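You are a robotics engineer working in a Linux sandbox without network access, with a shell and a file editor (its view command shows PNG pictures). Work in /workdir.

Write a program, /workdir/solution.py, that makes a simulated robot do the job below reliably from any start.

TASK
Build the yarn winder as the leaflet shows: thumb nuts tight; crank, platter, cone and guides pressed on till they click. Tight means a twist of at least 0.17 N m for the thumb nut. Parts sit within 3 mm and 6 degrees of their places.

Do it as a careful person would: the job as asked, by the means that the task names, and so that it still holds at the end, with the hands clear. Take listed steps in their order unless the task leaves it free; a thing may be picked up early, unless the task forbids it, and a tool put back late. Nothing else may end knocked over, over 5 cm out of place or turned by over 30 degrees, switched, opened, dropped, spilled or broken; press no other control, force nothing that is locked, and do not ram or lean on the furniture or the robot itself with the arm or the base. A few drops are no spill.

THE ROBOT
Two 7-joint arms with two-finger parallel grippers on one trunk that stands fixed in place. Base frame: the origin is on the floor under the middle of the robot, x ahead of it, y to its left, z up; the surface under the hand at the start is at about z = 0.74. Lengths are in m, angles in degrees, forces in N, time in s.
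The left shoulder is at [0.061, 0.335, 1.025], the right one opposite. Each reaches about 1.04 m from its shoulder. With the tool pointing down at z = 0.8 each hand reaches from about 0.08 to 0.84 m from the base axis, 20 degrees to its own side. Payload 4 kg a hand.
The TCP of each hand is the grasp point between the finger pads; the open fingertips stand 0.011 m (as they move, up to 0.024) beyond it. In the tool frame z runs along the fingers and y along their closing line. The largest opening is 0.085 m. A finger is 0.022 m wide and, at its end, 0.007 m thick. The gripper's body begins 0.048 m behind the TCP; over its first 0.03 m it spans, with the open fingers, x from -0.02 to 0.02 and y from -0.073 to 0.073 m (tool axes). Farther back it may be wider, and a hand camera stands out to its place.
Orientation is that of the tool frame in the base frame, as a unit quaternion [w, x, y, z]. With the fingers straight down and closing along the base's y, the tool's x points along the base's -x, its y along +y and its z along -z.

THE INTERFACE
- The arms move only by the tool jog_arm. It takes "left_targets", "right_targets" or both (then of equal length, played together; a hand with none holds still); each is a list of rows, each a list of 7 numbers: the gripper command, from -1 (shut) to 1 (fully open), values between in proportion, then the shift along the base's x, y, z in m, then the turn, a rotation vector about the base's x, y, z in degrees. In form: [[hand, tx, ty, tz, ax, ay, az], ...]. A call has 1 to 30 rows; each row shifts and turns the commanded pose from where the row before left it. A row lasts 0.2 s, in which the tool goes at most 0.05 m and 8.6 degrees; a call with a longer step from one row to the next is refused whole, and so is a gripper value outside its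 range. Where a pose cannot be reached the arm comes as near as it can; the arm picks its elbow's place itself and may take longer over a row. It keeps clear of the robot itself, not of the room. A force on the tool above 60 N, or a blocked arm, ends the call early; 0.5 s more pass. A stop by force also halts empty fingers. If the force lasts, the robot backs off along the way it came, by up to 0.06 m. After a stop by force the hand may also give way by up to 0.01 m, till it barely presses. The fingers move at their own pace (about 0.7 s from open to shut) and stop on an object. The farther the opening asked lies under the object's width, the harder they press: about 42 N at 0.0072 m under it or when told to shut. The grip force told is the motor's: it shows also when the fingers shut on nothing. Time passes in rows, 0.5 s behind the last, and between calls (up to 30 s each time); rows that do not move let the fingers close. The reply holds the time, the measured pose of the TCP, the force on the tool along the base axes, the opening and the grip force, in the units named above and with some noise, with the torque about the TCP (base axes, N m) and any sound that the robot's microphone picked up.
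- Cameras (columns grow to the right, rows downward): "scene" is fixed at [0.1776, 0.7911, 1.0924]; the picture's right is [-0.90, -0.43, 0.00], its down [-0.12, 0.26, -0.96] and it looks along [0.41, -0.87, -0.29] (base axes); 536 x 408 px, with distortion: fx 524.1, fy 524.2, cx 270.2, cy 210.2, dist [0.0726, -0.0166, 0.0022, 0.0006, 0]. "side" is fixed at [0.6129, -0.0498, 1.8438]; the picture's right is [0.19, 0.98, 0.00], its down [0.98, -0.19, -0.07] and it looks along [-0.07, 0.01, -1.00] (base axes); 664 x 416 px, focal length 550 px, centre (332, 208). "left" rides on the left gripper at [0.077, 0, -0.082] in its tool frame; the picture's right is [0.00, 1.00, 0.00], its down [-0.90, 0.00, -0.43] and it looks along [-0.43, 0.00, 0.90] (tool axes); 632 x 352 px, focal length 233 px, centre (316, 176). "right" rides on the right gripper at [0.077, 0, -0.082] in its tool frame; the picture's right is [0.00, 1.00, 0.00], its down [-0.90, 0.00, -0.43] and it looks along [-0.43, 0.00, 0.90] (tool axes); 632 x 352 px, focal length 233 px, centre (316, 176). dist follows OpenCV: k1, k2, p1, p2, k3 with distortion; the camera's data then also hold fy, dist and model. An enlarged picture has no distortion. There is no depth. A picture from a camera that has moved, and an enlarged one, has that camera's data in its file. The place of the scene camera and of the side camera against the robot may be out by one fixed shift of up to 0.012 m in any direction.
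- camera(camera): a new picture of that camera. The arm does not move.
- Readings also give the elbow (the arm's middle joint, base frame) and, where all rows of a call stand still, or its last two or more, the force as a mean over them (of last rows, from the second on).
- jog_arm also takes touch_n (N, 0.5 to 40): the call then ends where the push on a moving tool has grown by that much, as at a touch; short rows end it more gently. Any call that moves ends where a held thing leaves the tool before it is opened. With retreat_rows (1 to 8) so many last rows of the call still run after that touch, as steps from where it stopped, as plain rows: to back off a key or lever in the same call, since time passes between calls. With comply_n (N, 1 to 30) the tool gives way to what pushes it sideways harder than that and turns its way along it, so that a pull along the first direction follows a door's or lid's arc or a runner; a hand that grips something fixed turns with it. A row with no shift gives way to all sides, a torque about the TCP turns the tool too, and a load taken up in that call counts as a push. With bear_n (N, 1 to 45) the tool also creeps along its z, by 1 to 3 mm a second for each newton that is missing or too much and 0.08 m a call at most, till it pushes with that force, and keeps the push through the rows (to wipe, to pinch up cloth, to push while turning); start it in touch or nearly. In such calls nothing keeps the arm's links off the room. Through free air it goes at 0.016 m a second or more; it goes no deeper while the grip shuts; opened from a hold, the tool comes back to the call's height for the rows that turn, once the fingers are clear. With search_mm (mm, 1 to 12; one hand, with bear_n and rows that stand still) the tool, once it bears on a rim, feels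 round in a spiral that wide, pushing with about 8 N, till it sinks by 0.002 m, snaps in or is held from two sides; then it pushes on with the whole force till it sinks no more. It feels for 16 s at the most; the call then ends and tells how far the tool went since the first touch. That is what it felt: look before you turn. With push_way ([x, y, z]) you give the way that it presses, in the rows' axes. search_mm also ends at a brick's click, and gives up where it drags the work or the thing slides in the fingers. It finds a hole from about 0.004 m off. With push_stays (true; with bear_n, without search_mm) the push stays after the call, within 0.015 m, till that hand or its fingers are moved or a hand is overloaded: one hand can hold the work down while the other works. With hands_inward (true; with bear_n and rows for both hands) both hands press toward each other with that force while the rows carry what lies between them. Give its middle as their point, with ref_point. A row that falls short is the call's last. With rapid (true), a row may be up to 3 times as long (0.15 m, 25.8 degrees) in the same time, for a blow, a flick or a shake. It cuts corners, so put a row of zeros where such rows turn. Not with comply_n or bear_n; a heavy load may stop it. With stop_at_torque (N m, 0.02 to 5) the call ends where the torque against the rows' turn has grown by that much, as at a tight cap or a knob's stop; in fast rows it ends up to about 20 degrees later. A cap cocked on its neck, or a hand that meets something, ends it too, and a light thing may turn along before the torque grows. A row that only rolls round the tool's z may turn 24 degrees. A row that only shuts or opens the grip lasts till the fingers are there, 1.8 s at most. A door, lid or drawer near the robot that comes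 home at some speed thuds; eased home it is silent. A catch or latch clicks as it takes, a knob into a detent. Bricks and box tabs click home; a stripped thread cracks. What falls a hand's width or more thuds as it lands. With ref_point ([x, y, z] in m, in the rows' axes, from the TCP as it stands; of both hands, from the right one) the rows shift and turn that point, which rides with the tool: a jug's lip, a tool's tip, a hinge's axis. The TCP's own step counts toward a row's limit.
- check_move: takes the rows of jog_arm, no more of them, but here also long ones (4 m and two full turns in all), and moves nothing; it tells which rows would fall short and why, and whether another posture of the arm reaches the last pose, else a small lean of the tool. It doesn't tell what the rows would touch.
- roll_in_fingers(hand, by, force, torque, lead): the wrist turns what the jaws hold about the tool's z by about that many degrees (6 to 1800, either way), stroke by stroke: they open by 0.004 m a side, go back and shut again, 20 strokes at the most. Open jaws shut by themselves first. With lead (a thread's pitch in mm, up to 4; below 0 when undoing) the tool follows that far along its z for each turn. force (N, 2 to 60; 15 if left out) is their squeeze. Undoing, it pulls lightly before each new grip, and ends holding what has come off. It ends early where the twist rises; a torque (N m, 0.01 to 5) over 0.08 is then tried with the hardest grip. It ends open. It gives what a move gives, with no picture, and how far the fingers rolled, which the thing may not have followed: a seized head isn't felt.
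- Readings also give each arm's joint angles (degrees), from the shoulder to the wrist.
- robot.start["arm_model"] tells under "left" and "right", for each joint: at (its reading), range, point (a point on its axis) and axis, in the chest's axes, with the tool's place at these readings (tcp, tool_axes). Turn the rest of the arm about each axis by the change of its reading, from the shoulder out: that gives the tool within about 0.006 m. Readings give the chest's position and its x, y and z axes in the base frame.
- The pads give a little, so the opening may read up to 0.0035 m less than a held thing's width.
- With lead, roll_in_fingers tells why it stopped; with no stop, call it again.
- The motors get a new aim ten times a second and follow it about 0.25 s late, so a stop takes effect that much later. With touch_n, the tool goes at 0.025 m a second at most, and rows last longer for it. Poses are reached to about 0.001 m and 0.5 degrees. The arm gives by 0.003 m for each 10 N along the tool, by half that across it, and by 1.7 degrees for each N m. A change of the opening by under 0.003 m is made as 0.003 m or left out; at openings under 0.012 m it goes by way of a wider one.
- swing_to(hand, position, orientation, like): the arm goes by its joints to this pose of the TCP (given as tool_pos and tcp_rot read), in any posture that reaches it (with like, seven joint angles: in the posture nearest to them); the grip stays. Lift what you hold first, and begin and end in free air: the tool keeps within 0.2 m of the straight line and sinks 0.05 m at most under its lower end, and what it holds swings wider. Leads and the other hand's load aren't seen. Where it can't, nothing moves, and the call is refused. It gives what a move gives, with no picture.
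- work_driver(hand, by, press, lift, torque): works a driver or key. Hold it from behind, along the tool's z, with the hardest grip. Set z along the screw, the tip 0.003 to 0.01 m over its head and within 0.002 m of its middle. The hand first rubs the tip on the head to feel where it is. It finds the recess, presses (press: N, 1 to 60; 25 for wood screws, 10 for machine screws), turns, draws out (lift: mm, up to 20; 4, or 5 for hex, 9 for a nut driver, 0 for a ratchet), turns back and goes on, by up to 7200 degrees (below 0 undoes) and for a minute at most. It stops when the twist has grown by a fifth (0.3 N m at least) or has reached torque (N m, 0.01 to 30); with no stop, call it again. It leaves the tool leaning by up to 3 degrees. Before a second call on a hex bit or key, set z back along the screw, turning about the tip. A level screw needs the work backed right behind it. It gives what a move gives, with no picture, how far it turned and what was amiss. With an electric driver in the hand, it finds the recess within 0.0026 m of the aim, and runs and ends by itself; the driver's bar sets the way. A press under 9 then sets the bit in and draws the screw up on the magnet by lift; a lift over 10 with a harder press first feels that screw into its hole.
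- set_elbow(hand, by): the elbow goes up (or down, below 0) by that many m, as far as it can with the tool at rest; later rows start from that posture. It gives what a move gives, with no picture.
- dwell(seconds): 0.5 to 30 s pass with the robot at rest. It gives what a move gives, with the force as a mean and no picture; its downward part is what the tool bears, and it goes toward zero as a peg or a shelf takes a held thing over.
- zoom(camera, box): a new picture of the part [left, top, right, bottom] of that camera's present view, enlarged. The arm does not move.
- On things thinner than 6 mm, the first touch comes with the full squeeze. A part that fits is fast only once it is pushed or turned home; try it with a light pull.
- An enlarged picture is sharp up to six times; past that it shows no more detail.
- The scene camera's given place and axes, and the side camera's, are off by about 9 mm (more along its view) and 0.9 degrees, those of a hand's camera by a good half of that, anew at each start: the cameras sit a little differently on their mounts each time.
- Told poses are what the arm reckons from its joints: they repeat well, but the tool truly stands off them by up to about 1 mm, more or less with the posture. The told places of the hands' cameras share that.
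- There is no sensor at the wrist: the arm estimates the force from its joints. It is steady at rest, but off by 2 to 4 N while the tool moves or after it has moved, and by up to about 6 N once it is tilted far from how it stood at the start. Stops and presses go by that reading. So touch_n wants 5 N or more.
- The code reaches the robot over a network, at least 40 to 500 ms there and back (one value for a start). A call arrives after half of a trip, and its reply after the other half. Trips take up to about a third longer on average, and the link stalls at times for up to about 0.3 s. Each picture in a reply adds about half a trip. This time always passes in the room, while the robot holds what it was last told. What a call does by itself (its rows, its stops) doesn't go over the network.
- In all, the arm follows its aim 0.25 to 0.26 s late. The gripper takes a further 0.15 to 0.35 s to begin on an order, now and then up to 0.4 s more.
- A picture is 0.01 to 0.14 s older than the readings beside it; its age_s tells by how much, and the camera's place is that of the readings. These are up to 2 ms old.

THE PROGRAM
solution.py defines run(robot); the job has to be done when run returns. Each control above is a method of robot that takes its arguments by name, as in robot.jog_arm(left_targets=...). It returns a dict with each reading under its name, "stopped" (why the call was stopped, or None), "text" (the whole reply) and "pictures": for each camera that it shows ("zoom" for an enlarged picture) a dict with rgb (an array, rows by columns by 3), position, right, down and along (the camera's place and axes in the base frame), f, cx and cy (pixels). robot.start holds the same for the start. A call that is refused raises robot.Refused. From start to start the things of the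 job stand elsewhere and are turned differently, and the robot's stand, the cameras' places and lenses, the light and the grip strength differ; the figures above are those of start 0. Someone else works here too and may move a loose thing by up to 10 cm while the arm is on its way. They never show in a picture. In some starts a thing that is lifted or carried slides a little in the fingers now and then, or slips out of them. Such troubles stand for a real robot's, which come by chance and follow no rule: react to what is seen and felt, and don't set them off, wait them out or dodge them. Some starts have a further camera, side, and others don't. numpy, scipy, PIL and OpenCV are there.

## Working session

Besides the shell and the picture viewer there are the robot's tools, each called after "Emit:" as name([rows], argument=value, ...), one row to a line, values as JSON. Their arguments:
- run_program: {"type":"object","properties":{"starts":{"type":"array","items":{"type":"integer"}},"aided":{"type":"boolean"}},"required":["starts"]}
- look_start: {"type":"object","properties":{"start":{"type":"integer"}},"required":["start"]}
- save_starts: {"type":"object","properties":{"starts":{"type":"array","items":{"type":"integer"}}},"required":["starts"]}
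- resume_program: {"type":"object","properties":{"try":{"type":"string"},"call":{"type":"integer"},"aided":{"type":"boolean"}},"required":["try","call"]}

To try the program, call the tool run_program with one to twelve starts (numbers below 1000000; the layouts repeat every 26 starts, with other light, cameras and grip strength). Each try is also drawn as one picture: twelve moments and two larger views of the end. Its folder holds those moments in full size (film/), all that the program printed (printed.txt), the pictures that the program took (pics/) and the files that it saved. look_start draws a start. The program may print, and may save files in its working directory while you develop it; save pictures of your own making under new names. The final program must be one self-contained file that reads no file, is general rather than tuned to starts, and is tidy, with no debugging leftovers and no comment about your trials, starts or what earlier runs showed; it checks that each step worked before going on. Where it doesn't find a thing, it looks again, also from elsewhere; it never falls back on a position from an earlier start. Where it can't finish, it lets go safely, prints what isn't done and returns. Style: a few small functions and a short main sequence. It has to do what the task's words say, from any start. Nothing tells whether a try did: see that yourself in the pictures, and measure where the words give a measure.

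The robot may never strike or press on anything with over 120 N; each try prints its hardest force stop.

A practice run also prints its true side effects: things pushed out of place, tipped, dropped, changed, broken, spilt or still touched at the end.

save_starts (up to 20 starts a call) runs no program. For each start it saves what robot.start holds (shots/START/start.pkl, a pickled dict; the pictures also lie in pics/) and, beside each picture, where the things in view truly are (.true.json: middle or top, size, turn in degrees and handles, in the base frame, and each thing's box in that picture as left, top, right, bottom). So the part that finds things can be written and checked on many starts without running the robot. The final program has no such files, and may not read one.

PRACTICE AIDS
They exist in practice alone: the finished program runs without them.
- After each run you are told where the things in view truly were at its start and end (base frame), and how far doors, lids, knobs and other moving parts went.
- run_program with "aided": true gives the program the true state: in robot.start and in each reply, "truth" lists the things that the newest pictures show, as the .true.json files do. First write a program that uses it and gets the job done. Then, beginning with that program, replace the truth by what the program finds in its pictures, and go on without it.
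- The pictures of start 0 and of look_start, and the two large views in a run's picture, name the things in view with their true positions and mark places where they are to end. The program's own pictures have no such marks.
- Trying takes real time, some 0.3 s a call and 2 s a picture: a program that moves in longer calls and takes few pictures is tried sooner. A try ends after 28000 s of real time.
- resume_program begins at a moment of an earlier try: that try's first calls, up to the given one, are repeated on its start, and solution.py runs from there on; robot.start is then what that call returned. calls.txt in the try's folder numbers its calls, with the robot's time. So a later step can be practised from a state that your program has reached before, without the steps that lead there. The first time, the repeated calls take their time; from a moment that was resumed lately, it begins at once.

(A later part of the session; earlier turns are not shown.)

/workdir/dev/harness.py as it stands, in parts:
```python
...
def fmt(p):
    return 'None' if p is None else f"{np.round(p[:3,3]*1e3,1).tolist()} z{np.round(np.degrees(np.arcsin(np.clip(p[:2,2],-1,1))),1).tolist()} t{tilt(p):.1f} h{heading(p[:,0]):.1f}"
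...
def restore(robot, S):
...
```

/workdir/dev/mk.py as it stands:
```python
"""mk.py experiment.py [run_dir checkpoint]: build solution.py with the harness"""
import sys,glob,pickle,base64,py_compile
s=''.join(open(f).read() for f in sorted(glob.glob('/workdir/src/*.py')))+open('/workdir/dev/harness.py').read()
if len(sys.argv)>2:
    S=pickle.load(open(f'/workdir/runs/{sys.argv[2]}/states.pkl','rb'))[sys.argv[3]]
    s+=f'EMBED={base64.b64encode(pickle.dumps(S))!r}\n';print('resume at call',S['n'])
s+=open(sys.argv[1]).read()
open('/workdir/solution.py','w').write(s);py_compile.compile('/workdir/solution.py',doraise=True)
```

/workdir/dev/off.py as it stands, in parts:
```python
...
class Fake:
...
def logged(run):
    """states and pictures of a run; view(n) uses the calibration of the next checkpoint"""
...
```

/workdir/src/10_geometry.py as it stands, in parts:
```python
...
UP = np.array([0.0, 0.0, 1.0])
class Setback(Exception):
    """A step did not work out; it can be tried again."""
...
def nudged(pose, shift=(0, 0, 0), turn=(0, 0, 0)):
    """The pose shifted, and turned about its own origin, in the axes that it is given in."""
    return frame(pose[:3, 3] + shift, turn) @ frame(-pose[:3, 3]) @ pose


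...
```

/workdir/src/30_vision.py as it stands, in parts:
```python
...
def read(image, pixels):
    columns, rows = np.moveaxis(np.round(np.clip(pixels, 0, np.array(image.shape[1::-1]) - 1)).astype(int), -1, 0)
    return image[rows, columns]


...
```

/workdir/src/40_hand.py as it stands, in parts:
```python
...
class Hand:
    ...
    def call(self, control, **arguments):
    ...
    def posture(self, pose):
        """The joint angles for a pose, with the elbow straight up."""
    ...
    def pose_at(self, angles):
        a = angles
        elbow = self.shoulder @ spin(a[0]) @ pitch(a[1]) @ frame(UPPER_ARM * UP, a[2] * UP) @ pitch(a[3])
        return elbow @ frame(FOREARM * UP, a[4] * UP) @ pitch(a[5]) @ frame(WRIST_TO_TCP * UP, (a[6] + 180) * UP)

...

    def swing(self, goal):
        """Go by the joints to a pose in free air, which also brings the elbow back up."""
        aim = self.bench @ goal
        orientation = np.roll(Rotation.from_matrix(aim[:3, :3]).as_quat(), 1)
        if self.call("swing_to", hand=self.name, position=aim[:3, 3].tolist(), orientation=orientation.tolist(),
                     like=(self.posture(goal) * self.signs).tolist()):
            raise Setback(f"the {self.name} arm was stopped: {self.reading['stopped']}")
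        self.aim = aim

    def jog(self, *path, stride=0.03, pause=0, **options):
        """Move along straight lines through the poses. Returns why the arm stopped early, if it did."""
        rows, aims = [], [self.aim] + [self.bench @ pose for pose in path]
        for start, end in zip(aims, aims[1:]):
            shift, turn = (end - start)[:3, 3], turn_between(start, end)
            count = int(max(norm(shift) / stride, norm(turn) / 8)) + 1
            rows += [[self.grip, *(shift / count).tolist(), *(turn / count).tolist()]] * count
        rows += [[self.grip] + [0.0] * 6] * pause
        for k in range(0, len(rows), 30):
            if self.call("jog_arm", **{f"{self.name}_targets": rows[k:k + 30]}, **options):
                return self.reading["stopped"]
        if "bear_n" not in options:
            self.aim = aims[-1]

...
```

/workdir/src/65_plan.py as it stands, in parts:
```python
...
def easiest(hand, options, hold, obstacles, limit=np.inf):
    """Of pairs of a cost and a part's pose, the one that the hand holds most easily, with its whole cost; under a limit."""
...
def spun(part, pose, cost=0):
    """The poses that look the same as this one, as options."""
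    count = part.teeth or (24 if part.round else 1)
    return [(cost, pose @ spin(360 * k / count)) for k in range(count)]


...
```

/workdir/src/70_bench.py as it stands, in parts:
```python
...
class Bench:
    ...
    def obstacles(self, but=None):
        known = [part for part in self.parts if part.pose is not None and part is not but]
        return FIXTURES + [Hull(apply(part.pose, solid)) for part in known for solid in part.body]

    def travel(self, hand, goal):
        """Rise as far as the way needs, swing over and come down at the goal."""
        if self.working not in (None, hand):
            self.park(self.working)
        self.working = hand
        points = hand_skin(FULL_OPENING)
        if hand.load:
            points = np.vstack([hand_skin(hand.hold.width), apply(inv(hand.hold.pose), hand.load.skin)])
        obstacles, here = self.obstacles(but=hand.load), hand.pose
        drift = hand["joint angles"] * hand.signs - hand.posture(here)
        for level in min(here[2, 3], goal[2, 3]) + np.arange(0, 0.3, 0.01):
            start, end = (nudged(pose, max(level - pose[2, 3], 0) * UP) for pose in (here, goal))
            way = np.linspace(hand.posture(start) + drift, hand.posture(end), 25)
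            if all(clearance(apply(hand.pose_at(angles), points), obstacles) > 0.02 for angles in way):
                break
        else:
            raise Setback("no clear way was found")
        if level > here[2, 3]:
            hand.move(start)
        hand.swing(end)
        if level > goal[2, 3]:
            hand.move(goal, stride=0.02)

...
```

```bash
cd /workdir && head -18 runs/012_start3/log.txt | cut -c1-250; python3 - <<'E'
p='src/40_hand.py';s=open(p).read()
a=s.index('    def swing(self, goal):');b=s.index('    def jog(')
s=s[:a]+'''    def swing(self, angles):
        """Go by the joints, through free air, to the pose of this posture."""
        aim = self.bench @ self.pose_at(angles)
        orientation = np.roll(Rotation.from_matrix(aim[:3, :3]).as_quat(), 1)
        if self.call("swing_to", hand=self.name, position=aim[:3, 3].tolist(), orientation=orientation.tolist(),
                     like=(angles * self.signs).tolist()):
            raise Setback(f"the {self.name} arm was stopped: {self.reading['stopped']}")
        self.aim = aim

'''+s[b:]
open(p,'w').write(s)
p='src/70_bench.py';s=open(p).read()
s=s.replace("        hand.swing(end)\n","        legs = 1 + int(np.abs(way[-1] - way[0])[:6].max() / 60)\n        for angles in np.linspace(way[0], way[-1], legs + 1)[1:]:\n            hand.swing(angles)\n")
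open(p,'w').write(s)
E
python3 dev/mk.py dev/e3.py 011_start3 "placed right thumb nut"
```

```text
   # crank right lean 80.0 [21.6, 14.4, 13.5] z[-0.0, -80.0] t100.0 h-90.0
174 694s swing_to r  -> [-45.5, -368.6, 57.7] t12.5 h-53.7 F [-0.7, 0.7, 1.4] T [-0.12, -0.07, -0.03] o85.3 g0  
175 695s jog_arm r rows=1 g1.00 [0.0, 0.0, 0.0] [0.0, 0.0, 0.0] -> [-45.4, -368.7, 57.6] t12.5 h-53.8 F [-0.6, 0.7, 1.5] T [-0.11, -0.07, -0.03] o85.3 g0  
176 zoom r
   # close [-50.3, -402.9, -4.2] z[53.8, 36.1] t92.2 h126.2 [-51.8, -404.5, -5.8] z[54.2, 35.8] t89.3 h125.7 0.9
177 696s jog_arm r rows=2 g0.95 [0.0, 0.0, 0.0] [0.0, 0.0, 0.0] -> [-45.4, -368.7, 57.7] t12.5 h-53.8 F [-0.6, 0.7, 1.5] T [-0.1, -0.07, -0.04] o85.3 g0  
178 698s jog_arm r rows=2 g0.95 [-5.7, -6.4, -20.1] [1.9, -2.2, -0.3] -> [-51.3, -374.7, 37.2] t9.7 h-54.4 F [0.4, 1.0, 2.3] T [-0.17, 0.0, -0.04] o85.3 g0  
179 700s jog_arm r touch_n=8 rows=11 g0.95 [-3.0, -4.1, -29.6] [0.0, 0.0, 0.0] -> [-54.2, -378.8, 7.2] t9.7 h-54.4 F [-1.2, 1.3, 0.4] T [-0.23, -0.27, 0.14] o85.3 g0  
180 703s jog_arm r rows=2 g-1.00 [0.0, 0.0, 0.0] [0.0, 0.0, 0.0] -> [-54.2, -378.7, 7.0] t9.6 h-54.2 F [-1.0, 0.9, 0.6] T [-0.19, -0.25, 0.11] o66.7 g47  
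181 705s jog_arm r rows=7 g-1.00 [0.0, 0.0, 50.0] [0.0, 0.0, 0.0] -> [-54.1, -378.6, 57.2] t9.7 h-54.4 F [-1.4, 0.6, -0.9] T [-0.14, -0.25, -0.08] o66.7 g47  
182 zoom r
   # gauge [-10.8, 21.6, 15.9] z[80.2, 0.0] t99.8 h-90.0 [-9.0, 21.8, 14.4] z[81.7, -0.5] t98.3 h-90.5 0.96
183 706s jog_arm r rows=3 g-1.00 [-0.1, -0.0, 79.6] [0.1, -0.0, -0.1] -> [-54.2, -378.5, 136.9] t9.7 h-54.4 F [-0.1, 1.9, 0.0] T [-0.23, 0.03, -0.06] o66.7 g47  
184 swing_to right {} REFUSED it found no way there; nothing moved
Traceback (most recent call last):
  File "solution.py", line 1059, in harness
    try: body(b)
         ~~~~^^^
resume at call 173
```

Emit:
resume_program(try="011_start3", call=173)

```text
start 3: the program ran to its end; ended at 875 s after 96 calls; force stops 0; side effects: yw cone is still touched; picture: runs/013_start3/film.png
truly, at the start (base frame, m): large gear middle [0.476, -0.159, 0.775], turned -151.0 degrees; idler gear middle [0.755, 0.371, 0.76], turned -121.0 degrees; small gear middle [0.486, 0.038, 0.775], turned -171.0 degrees; gear plate middle [0.723, 0.052, 0.765], turned -90.0 degrees; thumb nut middle [0.639, 0.372, 0.757], turned 59.0 degrees; yarn guide middle [0.683, 0.435, 0.803], turned -90.0 degrees; thumb nut middle [0.62, -0.307, 0.757], turned 25.0 degrees; yarn guide middle [0.683, -0.315, 0.803], turned -90.0 degrees; crank middle [0.545, -0.311, 0.761], turned 126.0 degrees; platter middle [0.46, 0.207, 0.759], turned -9.0 degrees; winding cone middle [0.688, -0.123, 0.768], turned -173.0 degrees; pink tray middle [0.558, -0.495, 0.751], turned 0.0 degrees; winder base middle [0.588, 0.06, 0.779], turned -90.0 degrees; yarn winder board middle [0.623, 0.06, 0.753], turned -90.0 degrees; yarn winder leaflet middle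 [0.872, 0.087, 0.873], turned -90.0 degrees
truly, at the end (base frame, m): large gear middle [0.59, 0.0, 0.793], turned -136.0 degrees; idler gear middle [0.59, 0.057, 0.778], turned -167.0 degrees; small gear middle [0.59, 0.097, 0.793], turned -180.0 degrees; gear plate middle [0.59, 0.042, 0.792], turned -90.0 degrees; thumb nut middle [0.59, 0.138, 0.802], turned -5.0 degrees; yarn guide middle [0.684, 0.435, 0.803], turned -90.0 degrees; thumb nut middle [0.59, -0.054, 0.802], turned 12.0 degrees; yarn guide middle [0.683, -0.315, 0.803], turned -90.0 degrees; crank middle [0.596, 0.021, 0.831], turned 74.0 degrees; platter middle [0.59, 0.097, 0.825], turned -29.0 degrees; winding cone middle [0.691, -0.114, 0.916], turned 104.0 degrees; winder base middle [0.59, 0.06, 0.779], turned -90.0 degrees; yarn winder board middle [0.623, 0.06, 0.753], turned -90.0 degrees; yarn winder leaflet middle [0.872, 0.087, 0.873], turned -90.0 degrees; pincushion middle [0.328, -0.7, 0.757], turned -90.0 degrees; pink tray middle [0.558, -0.495, 0.751], turned 0.0 degrees
FAILED Setback('swing_to was refused: it found no way there; nothing moved')
```

```bash
cd /workdir && sed -n '13,125p' runs/013_start3/log.txt | grep -v "zoom\|camera" | cut -c1-220
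```

```text
183 707s jog_arm r rows=3 g-1.00 [-0.3, -0.2, 79.1] [-0.0, -0.1, 0.1] -> [-54.1, -378.8, 136.1] t10.3 h-54.1 F [-0.6, 0.5, -0.3] T [0.03, -0.04, 0.0] o67.2 g46  
184 711s swing_to r  -> [61.7, -72.8, 86.0] t30.2 h-58.3 F [-1.1, 1.3, -0.8] T [-0.01, -0.26, -0.16] o67.2 g46  
185 714s swing_to r  -> [89.3, 38.6, 98.1] t57.2 h-77.8 F [-1.6, 2.8, 0.8] T [-0.07, 0.01, -0.39] o67.2 g46  
186 717s swing_to r  -> [-7.8, -35.3, 136.2] t80.5 h-105.0 F [-1.2, 0.9, 4.0] T [0.16, 0.69, -0.04] o67.2 g46  
187 718s jog_arm r rows=2 g-1.00 [0.0, -0.0, -28.4] [0.0, -0.0, 0.0] -> [-7.3, -35.2, 108.3] t81.1 h-105.0 F [-1.3, -0.1, 3.2] T [0.06, 0.61, 0.24] o67.2 g46  
188 720s jog_arm r rows=5 g-1.00 [0.0, 0.0, -25.0] [0.0, 0.0, 0.0] -> [-7.3, -35.5, 83.5] t81.1 h-105.0 F [-2.7, 1.0, 2.3] T [0.11, 0.31, 0.14] o67.2 g46  
   # gauge [-8.5, 21.9, 15.3] z[80.8, -0.9] t99.2 h-90.9 [-8.3, 21.9, 15.1] z[80.6, -0.6] t99.4 h-90.7 0.99
   # base [-0.6, 0.4, 0.1] z[-0.0, 0.0] t0.0 h0.1 0.92
== checkpoint hover crank 190
191 722s jog_arm r rows=3 g-1.00 [-0.1, 0.4, -4.1] [-0.2, 0.3, -0.3] -> [-7.5, -34.9, 79.0] t80.7 h-105.0 F [-1.4, 1.3, 1.7] T [0.11, 0.28, 0.11] o67.2 g47  
192 727s jog_arm r touch_n=8 rows=21 g-1.00 [0.0, 0.0, -31.0] [0.0, 0.0, 0.0] -> [-6.8, -35.4, 51.8] t80.9 h-105.0 F [-1.4, -0.1, 4.9] T [0.1, 0.63, 0.36] o67.2 g46 stopped in row 21 (right hand): TOUCH 
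   # short 1.04
194 729s jog_arm r rows=2 g0.95 [0.0, 0.0, 0.0] [0.0, 0.0, 0.0] -> [-6.9, -35.5, 51.8] t80.9 h-105.0 F [-1.4, -0.2, 3.8] T [0.12, 0.62, 0.37] o82.9 g0  
195 730s jog_arm r rows=4 g0.95 [-47.8, 12.7, 7.9] [0.0, 0.0, 0.0] -> [-54.6, -23.1, 60.3] t80.9 h-104.9 F [-0.5, 1.1, 2.6] T [0.19, 0.38, 0.01] o82.9 g0  
196 731s jog_arm r rows=2 g1.00 [0.0, 0.0, 0.0] [0.0, 0.0, 0.0] -> [-54.4, -23.2, 59.8] t80.9 h-105.0 F [-0.6, 1.0, 2.6] T [0.19, 0.41, 0.02] o82.9 g0  
   # placed [1.4, -61.9, 40.5] z[-0.1, -0.1] t0.1 h75.3 1.0
== checkpoint loose crank 197
198 734s jog_arm r rows=2 g-1.00 [0.0, 0.0, 0.0] [0.0, 0.0, 0.0] -> [-54.3, -23.3, 59.9] t80.9 h-105.0 F [-0.6, 1.0, 2.6] T [0.21, 0.4, 0.04] o0.0 g38  
199 736s jog_arm r rows=4 g-1.00 [0.3, -0.6, 90.2] [0.0, 0.0, 0.0] -> [-54.5, -24.0, 150.0] t80.7 h-105.1 F [-1.3, 1.4, 1.8] T [0.11, 0.27, -0.11] o0.0 g38  
200 739s swing_to r  -> [10.4, 195.0, 109.1] t59.3 h-74.5 F [-1.6, 2.4, -0.2] T [0.12, -0.21, -0.28] o0.0 g38  
201 742s swing_to r  -> [-9.8, 196.3, 113.5] t38.6 h-56.6 F [-1.1, 3.6, -0.4] T [-0.27, -0.02, -0.09] o0.0 g38  
202 746s swing_to r  -> [-0.5, -60.1, 150.1] t0.2 h-59.7 F [0.8, 2.4, 0.6] T [-0.22, 0.18, -0.03] o0.0 g37  
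203 747s jog_arm r rows=2 g-1.00 [0.0, 0.0, -26.5] [-0.0, 0.0, -0.0] -> [-0.3, -59.8, 123.9] t0.1 h-59.7 F [-0.6, 1.0, 0.7] T [-0.26, -0.12, 0.02] o0.0 g38  
204 749s jog_arm r rows=5 g-1.00 [0.0, 0.0, -32.0] [0.0, 0.0, 0.0] -> [-0.4, -59.6, 91.3] t0.1 h-59.7 F [-1.0, 1.6, 1.6] T [-0.25, -0.12, 0.18] o0.0 g38  
205 751s jog_arm r touch_n=5 rows=16 g-1.00 [0.0, 0.0, -23.0] [0.0, 0.0, 0.0] -> [0.3, -59.4, 84.0] t0.1 h-59.7 F [-0.7, 0.5, 1.4] T [-0.09, -0.14, 0.12] o0.0 g37 stopped in row 10 (right hand): TOUCH 
   # top 60.31 18.7
206 754s jog_arm r bear_n=10 rows=8 g-1.00 [0.0, 0.0, 0.0] [0.0, 0.0, 0.0] -> [0.7, -59.3, 83.7] t0.3 h-59.7 F [-2.4, -0.9, 10.3] T [-0.18, -0.01, 0.16] o0.0 g37  
207 756s jog_arm r bear_n=16 rows=8 g-1.00 [0.0, 0.0, 0.0] [0.0, 0.0, 0.0] -> [0.5, -59.6, 82.8] t0.3 h-59.7 F [-4.0, -2.6, 16.3] T [-0.19, 0.19, 0.08] o0.0 g37 heard: snap ['heard']
208 758s jog_arm r bear_n=22 rows=8 g-1.00 [0.0, 0.0, 0.0] [0.0, 0.0, 0.0] -> [0.6, -59.5, 82.8] t0.3 h-59.7 F [-5.7, -3.7, 22.0] T [-0.24, 0.29, 0.09] o0.0 g37  
209 760s jog_arm r bear_n=28 rows=8 g-1.00 [0.0, 0.0, 0.0] [0.0, 0.0, 0.0] -> [0.8, -59.3, 82.7] t0.3 h-59.7 F [-7.5, -4.8, 27.6] T [-0.3, 0.36, 0.08] o0.0 g37  
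210 763s jog_arm r bear_n=34 rows=8 g-1.00 [0.0, 0.0, 0.0] [0.0, 0.0, 0.0] -> [1.0, -59.3, 82.7] t0.3 h-59.7 F [-9.4, -5.0, 33.1] T [-0.34, 0.45, 0.08] o0.0 g37  
211 765s jog_arm r bear_n=40 rows=8 g-1.00 [0.0, 0.0, 0.0] [0.0, 0.0, 0.0] -> [1.0, -58.9, 82.6] t0.3 h-59.7 F [-11.4, -6.3, 40.0] T [-0.39, 0.54, 0.07] o0.0 g36  
212 767s jog_arm r bear_n=45 rows=8 g-1.00 [0.0, 0.0, 0.0] [0.0, 0.0, 0.0] -> [1.1, -58.8, 82.6] t0.4 h-59.7 F [-12.1, -6.8, 44.3] T [-0.46, 0.56, 0.12] o0.0 g37  
213 769s jog_arm r rows=3 g-1.00 [-1.1, -1.2, 8.8] [-0.3, 0.3, -0.3] -> [1.1, -59.1, 82.6] t0.4 h-60.4 F [-6.7, -3.7, 33.7] T [-0.3, 0.2, 0.17] o0.0 g37  
214 770s jog_arm r touch_n=5 rows=29 g-1.00 [0.0, 0.0, -28.0] [0.0, 0.0, 0.0] -> [1.4, -59.0, 82.9] t0.3 h-60.5 F [-2.6, -1.0, 5.3] T [-0.08, 0.02, 0.13] o0.0 g37 stopped in row 6 (right hand): TOUCH 
   # top 59.21 18.7
215 772s jog_arm r rows=2 g-1.00 [-1.4, -1.0, 40.5] [0.1, 0.3, 0.5] -> [0.6, -60.3, 123.1] t0.3 h-60.0 F [-0.6, 0.6, 0.2] T [-0.07, -0.11, -0.19] o0.0 g38  
216 774s jog_arm r rows=2 g1.00 [0.0, 0.0, 0.0] [0.0, 0.0, 0.0] -> [0.6, -60.2, 122.9] t0.3 h-60.0 F [-0.5, 0.6, 0.2] T [-0.07, -0.1, -0.18] o84.8 g0  
   # pressed [1.2, -60.7, 38.4] z[-0.1, -0.1] t0.1 h74.1 0.91
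== checkpoint placed crank 217
   # platter left lean 0.0 [-0.0, 0.0, 46.1] z[0.0, 0.0] t180.0 h180.0
218 777s swing_to r  -> [-30.2, -373.9, 245.8] t0.2 h-75.0 F [0.8, 0.6, 0.0] T [-0.15, 0.27, -0.01] o84.8 g0  
219 779s swing_to r  -> [-227.3, -549.8, 308.6] t0.2 h-89.9 F [-0.6, 1.8, 0.9] T [-0.3, -0.09, 0.05] o84.8 g0  
220 782s swing_to l  -> [-128.5, 146.5, 70.2] t0.2 h-101.7 F [-0.2, -0.4, 1.2] T [0.14, 0.01, -0.06] o85.3 g0  
221 783s jog_arm l rows=1 g1.00 [0.0, 0.0, 0.0] [0.0, 0.0, 0.0] -> [-128.3, 147.0, 70.6] t0.0 h-101.6 F [-0.3, -0.6, 1.1] T [0.16, -0.01, -0.02] o85.3 g0  
   # close [-128.1, 147.2, -25.8] z[-0.0, 0.0] t0.0 h168.5 [-126.8, 146.9, -23.8] z[0.0, -0.0] t0.0 h168.7 0.85
223 786s jog_arm l rows=2 g-0.20 [0.0, 0.0, 0.0] [0.0, 0.0, 0.0] -> [-128.4, 147.1, 70.4] t0.0 h-101.6 F [-0.4, -0.4, 1.3] T [0.14, -0.02, -0.03] o34.3 g0  
224 787s jog_arm l rows=2 g-0.20 [1.4, -0.3, -17.9] [0.0, 0.0, 0.3] -> [-126.8, 146.4, 52.2] t0.1 h-101.2 F [0.3, -1.1, 0.9] T [0.1, 0.21, -0.08] o34.3 g0  
225 790s jog_arm l touch_n=8 rows=10 g-0.20 [-0.0, 0.0, -30.0] [0.0, 0.0, 0.0] -> [-126.8, 146.9, 22.9] t0.1 h-101.2 F [0.4, -0.7, 0.3] T [0.15, 0.02, -0.14] o34.3 g0  
226 791s jog_arm l rows=2 g-1.00 [0.0, 0.0, 0.0] [0.0, 0.0, 0.0] -> [-126.8, 146.9, 22.9] t0.1 h-101.2 F [0.5, -0.8, 0.3] T [0.13, 0.01, -0.15] o18.1 g47  
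227 793s jog_arm l rows=7 g-1.00 [0.0, 0.0, 50.0] [0.0, 0.0, 0.0] -> [-126.8, 147.0, 72.4] t0.1 h-101.2 F [0.9, -1.3, 0.5] T [0.13, 0.12, 0.01] o18.1 g47  
   # gauge [-0.1, 0.0, 46.7] z[0.1, -0.0] t179.9 h-179.9 [-1.4, -0.0, 47.9] z[1.1, -0.2] t178.9 h178.6 0.87
229 796s swing_to l  -> [-0.0, 36.1, 144.5] t1.3 h-121.5 F [0.4, -2.3, 1.1] T [0.19, 0.18, -0.07] o18.1 g47  
230 798s jog_arm l rows=5 g-1.00 [-0.0, 0.0, -25.0] [0.0, 0.0, -0.0] -> [0.1, 36.9, 120.0] t1.3 h-121.5 F [0.7, -0.8, -0.3] T [-0.05, -0.01, -0.07] o18.1 g47  
   # gauge [-1.4, -0.0, 47.9] z[1.1, -0.2] t178.9 h178.6 [-1.5, -0.1, 48.1] z[1.4, 0.7] t178.4 h179.1 0.85
   # base [1.2, 0.4, -0.2] z[0.1, -0.0] t0.1 h0.0 0.9
== checkpoint hover platter 232
233 801s jog_arm l rows=3 g-1.00 [1.5, 1.0, -4.0] [-0.9, 0.2, 0.5] -> [0.5, 37.3, 116.1] t1.5 h-121.0 F [0.7, -0.3, 0.6] T [-0.13, 0.03, -0.12] o18.1 g47  
234 806s jog_arm l touch_n=8 rows=21 g-1.00 [0.0, 0.0, -31.0] [0.0, 0.0, 0.0] -> [0.8, 36.7, 90.2] t1.4 h-121.0 F [-0.4, -0.7, 1.4] T [0.13, 0.02, 0.02] o18.1 g47 stopped in row 21 (left hand): TOUCH 
   # short 2.03
236 808s jog_arm l rows=2 g-0.20 [0.0, 0.0, 0.0] [0.0, 0.0, 0.0] -> [0.8, 36.7, 90.1] t1.4 h-121.0 F [-0.2, -0.9, 0.8] T [0.12, -0.04, 0.01] o34.3 g0  
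237 810s jog_arm l rows=4 g-0.20 [-0.8, 0.9, 49.9] [0.0, 0.0, 0.0] -> [-0.7, 38.2, 140.7] t1.6 h-121.0 F [-0.5, -1.8, 0.8] T [0.3, -0.07, -0.24] o34.3 g0  
238 812s jog_arm l rows=2 g1.00 [0.0, 0.0, 0.0] [0.0, 0.0, 0.0] -> [-0.6, 38.1, 140.2] t1.4 h-121.0 F [-0.4, -1.8, 0.9] T [0.31, -0.05, -0.26] o85.3 g0  
   # placed [1.0, 36.0, 43.4] z[-0.8, -0.2] t0.8 h149.7 0.79
== checkpoint loose platter 239
240 814s jog_arm l rows=2 g-1.00 [0.0, 0.0, 0.0] [0.0, 0.0, 0.0] -> [-0.6, 38.1, 140.3] t1.4 h-121.0 F [-0.3, -1.8, 0.7] T [0.29, -0.02, -0.26] o0.0 g37  
241 815s swing_to l  -> [0.0, 37.0, 144.0] t0.0 h-120.0 F [-0.5, -1.1, 0.4] T [0.16, -0.05, -0.15] o0.0 g36  
242 816s jog_arm l rows=5 g-1.00 [0.0, 0.0, -32.0] [-0.0, -0.0, -0.0] -> [-0.4, 37.2, 111.9] t0.1 h-120.0 F [-0.9, -0.5, 1.0] T [-0.07, -0.02, -0.05] o0.0 g36  
243 819s jog_arm l touch_n=5 rows=16 g-1.00 [0.0, 0.0, -23.0] [0.0, 0.0, 0.0] -> [0.5, 36.7, 103.4] t0.1 h-120.0 F [-1.8, -0.6, 1.7] T [-0.02, -0.22, -0.01] o0.0 g37 stopped in row 10 (left hand): TOUCH 
   # top 79.64 38.0
244 821s jog_arm l bear_n=10 rows=8 g-1.00 [0.0, 0.0, 0.0] [0.0, 0.0, 0.0] -> [0.7, 36.6, 103.3] t0.2 h-120.0 F [-2.8, 0.0, 10.0] T [-0.05, -0.1, -0.04] o0.0 g37  
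245 824s jog_arm l bear_n=16 rows=8 g-1.00 [0.0, 0.0, 0.0] [0.0, 0.0, 0.0] -> [1.2, 36.6, 103.3] t0.4 h-120.0 F [-3.4, 0.4, 15.3] T [-0.01, 0.06, -0.03] o0.0 g37  
246 826s jog_arm l bear_n=22 rows=8 g-1.00 [0.0, 0.0, 0.0] [0.0, 0.0, 0.0] -> [2.0, 36.1, 103.4] t0.5 h-120.0 F [-4.9, 1.2, 22.7] T [0.01, 0.12, -0.06] o0.0 g37  
247 828s jog_arm l bear_n=28 rows=8 g-1.00 [0.0, 0.0, 0.0] [0.0, 0.0, 0.0] -> [2.0, 36.1, 103.3] t0.6 h-120.0 F [-4.9, 1.3, 27.9] T [0.04, 0.22, -0.07] o0.0 g37  
248 830s jog_arm l bear_n=34 rows=8 g-1.00 [0.0, 0.0, 0.0] [0.0, 0.0, 0.0] -> [2.7, 35.7, 102.6] t0.7 h-120.0 F [-6.4, 2.4, 34.2] T [0.02, 0.35, -0.09] o0.0 g37 heard: snap ['heard']
249 833s jog_arm l bear_n=40 rows=8 g-1.00 [0.0, 0.0, 0.0] [0.0, 0.0, 0.0] -> [3.0, 35.6, 102.6] t0.7 h-120.0 F [-8.4, 3.6, 40.1] T [0.03, 0.45, -0.09] o0.0 g37  
250 835s jog_arm l bear_n=45 rows=8 g-1.00 [0.0, 0.0, 0.0] [0.0, 0.0, 0.0] -> [3.0, 35.4, 102.6] t0.8 h-120.0 F [-8.7, 4.2, 44.1] T [0.08, 0.49, -0.11] o0.0 g37  
251 836s jog_arm l rows=3 g-1.00 [-3.0, 1.6, 9.2] [0.2, 0.8, 0.0] -> [0.5, 36.9, 102.0] t0.4 h-120.0 F [-3.2, 1.5, 29.9] T [0.06, 0.36, -0.1] o0.0 g37  
252 838s jog_arm l touch_n=5 rows=29 g-1.00 [0.0, 0.0, -28.0] [0.0, 0.0, 0.0] -> [1.3, 36.7, 102.2] t0.4 h-120.0 F [-0.1, -0.1, 2.2] T [-0.03, 0.11, -0.21] o0.0 g37 stopped in row 5 (left hand): TOUCH 
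   # top 78.44 38.0
253 839s jog_arm l rows=2 g-1.00 [-1.3, 0.3, 41.6] [0.3, 0.3, 0.0] -> [0.6, 37.1, 144.2] t0.3 h-120.0 F [-0.6, -0.3, 2.1] T [0.01, -0.15, -0.19] o0.0 g36  
254 841s jog_arm l rows=2 g1.00 [0.0, 0.0, 0.0] [0.0, 0.0, 0.0] -> [-0.1, 36.9, 143.4] t0.2 h-120.0 F [-0.4, -0.8, 2.2] T [0.02, -0.2, -0.16] o85.3 g0  
   # pressed [1.4, 35.9, 42.5] z[-0.8, -0.2] t0.8 h151.8 0.78
== checkpoint placed platter 255
   # winding cone left lean 30.0 [-9.5, 0.0, 85.7] z[30.0, 0.0] t150.0 h180.0
256 856s swing_to l  -> [33.3, -230.1, 122.9] t36.2 h-125.4 F [-1.4, -1.2, 0.5] T [0.47, -0.09, -0.05] o85.3 g0  
257 858s swing_to l  -> [60.3, -306.5, 120.4] t55.7 h-110.8 F [-1.2, -4.0, 0.1] T [0.47, 0.0, 0.45] o85.3 g0  
258 862s swing_to l  -> [14.2, -191.7, 82.1] t63.4 h-82.5 F [0.0, -3.5, 0.2] T [0.3, 0.09, 0.35] o85.3 g0  
259 863s jog_arm l rows=3 g1.00 [0.0, 0.0, -50.0] [-0.0, -0.0, 0.0] -> [14.7, -192.5, 31.5] t63.4 h-82.4 F [-0.1, -4.5, 0.1] T [0.4, 0.11, 0.47] o85.3 g0  
260 864s jog_arm l rows=1 g1.00 [0.0, 0.0, 0.0] [0.0, 0.0, 0.0] -> [14.2, -191.8, 31.5] t63.2 h-82.4 F [0.3, -4.1, 0.4] T [0.4, 0.15, 0.42] o85.3 g0  
   # close [144.5, -177.2, 4.5] z[-81.6, -7.7] t93.2 h-49.5 [141.3, -168.0, 2.3] z[-81.0, -8.8] t91.8 h-61.2 0.98
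262 866s jog_arm l rows=2 g0.13 [0.0, 0.0, 0.0] [0.0, 0.0, 0.0] -> [14.1, -191.8, 31.6] t63.3 h-82.5 F [0.3, -3.8, 0.4] T [0.34, 0.1, 0.41] o48.3 g0  
263 867s jog_arm l rows=2 g0.13 [15.4, 8.7, -8.4] [-0.2, 1.4, 1.1] -> [30.9, -182.6, 22.9] t61.9 h-81.2 F [-0.1, -2.7, 1.8] T [0.2, 0.24, 0.29] o48.3 g0  
264 870s jog_arm l touch_n=8 rows=10 g0.13 [26.3, 2.8, -14.1] [0.0, 0.0, 0.0] -> [53.3, -183.5, 10.6] t61.7 h-80.7 F [-2.4, -8.1, 3.7] T [0.52, 0.62, 0.85] o48.3 g0  
265 871s jog_arm l rows=2 g-1.00 [0.0, 0.0, 0.0] [0.0, 0.0, 0.0] -> [53.1, -182.7, 10.3] t61.8 h-80.7 F [-2.9, -7.4, 3.1] T [0.46, 0.33, 0.87] o31.6 g47  
266 873s jog_arm l rows=6 g-1.00 [0.0, 0.0, 50.0] [0.0, 0.0, 0.0] -> [56.0, -179.6, 59.1] t61.7 h-81.4 F [-0.3, -2.2, -0.2] T [0.24, -0.1, 0.18] o31.6 g47  
   # gauge [35.4, -0.9, 82.5] z[-30.1, -0.6] t149.9 h179.5 [36.0, 0.6, 84.0] z[-30.5, -0.7] t149.5 h-179.6 0.87
268 875s jog_arm l rows=4 g-1.00 [-0.3, 0.7, 100.0] [0.1, 0.2, -0.1] -> [55.7, -178.5, 159.4] t61.6 h-81.2 F [1.9, -2.6, 1.5] T [0.27, 0.3, 0.11] o31.6 g47  
269 swing_to left {} REFUSED it found no way there; nothing moved
```

```bash
cd /workdir && cat > /tmp/t.py <<'E'
exec(open('/workdir/dev/off.py').read())
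S,P,view=logged('013_start3');b=restore(Fake(None),S['end']);h=b.hands[0];part=h.load
print(h['joint angles']*h.signs,h.posture(h.pose))
c,g=easiest(h,spun(part,part.seat),h.hold,b.obstacles(part));t=nudged(g@h.hold.pose,0.063*UP);print(c,fmt(t),h.posture(t))
way=np.linspace(h['joint angles']*h.signs,h.posture(t),13)
for a in way: print(a.round(),fmt(h.pose_at(a)))
E
python3 /tmp/t.py
```

```text
[-55.   53.1  -2.9  78.  -95.  -53.7  52.6] [ -56.5821   53.0504    0.       77.9542   83.0723   52.0616 -127.0037]
0.13936465296804965 [-3.3, 26.0, 213.6] z[7.9, 29.2] t149.5 h-104.3 [-39.213   48.6929   0.      51.8025  27.7499  92.3495  63.2355]
[-55.  53.  -3.  78. -95. -54.  53.] [56.0, -178.4, 159.4] z[61.1, 5.5] t118.3 h17.5
[-54.  53.  -3.  76. -85. -42.  53.] [75.3, -250.6, 181.8] z[62.2, -8.4] t116.3 h6.6
[-52.  52.  -2.  74. -75. -29.  54.] [75.1, -314.0, 201.6] z[56.3, -21.2] t114.9 h-9.4
[-51.  52.  -2.  71. -64. -17.  55.] [59.6, -363.0, 213.5] z[46.9, -32.2] t115.3 h-30.3
[-50.  52.  -2.  69. -54.  -5.  56.] [35.0, -393.5, 214.5] z[36.9, -40.4] t118.0 h-52.7
[-48.  51.  -2.  67. -44.   7.  57.] [7.9, -402.6, 204.4] z[27.7, -44.1] t123.2 h-71.7
[-47.  51.  -1.  65. -34.  19.  58.] [-15.2, -389.1, 185.8] z[20.0, -42.4] t130.9 h-85.3
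[-46.  51.  -1.  63. -23.  31.  59.] [-30.0, -353.5, 163.9] z[14.4, -35.7] t140.7 h-94.5
[-44.  50.  -1.  61. -13.  44.  60.] [-34.5, -298.1, 145.3] z[11.0, -25.5] t151.9 h-100.4
[-43.  50.  -1.  58.  -3.  56.  61.] [-29.7, -226.6, 136.7] z[9.5, -13.2] t163.7 h-104.0
[-42.  49.  -0.  56.   7.  68.  61.] [-19.2, -144.3, 143.6] z[9.1, 0.4] t170.9 h-105.8
[-41.  49.  -0.  54.  18.  80.  62.] [-8.4, -57.8, 169.2] z[9.0, 14.6] t162.7 h-105.9
[-39.  49.   0.  52.  28.  92.  63.] [-3.3, 26.0, 213.6] z[7.9, 29.2] t149.5 h-104.3
```

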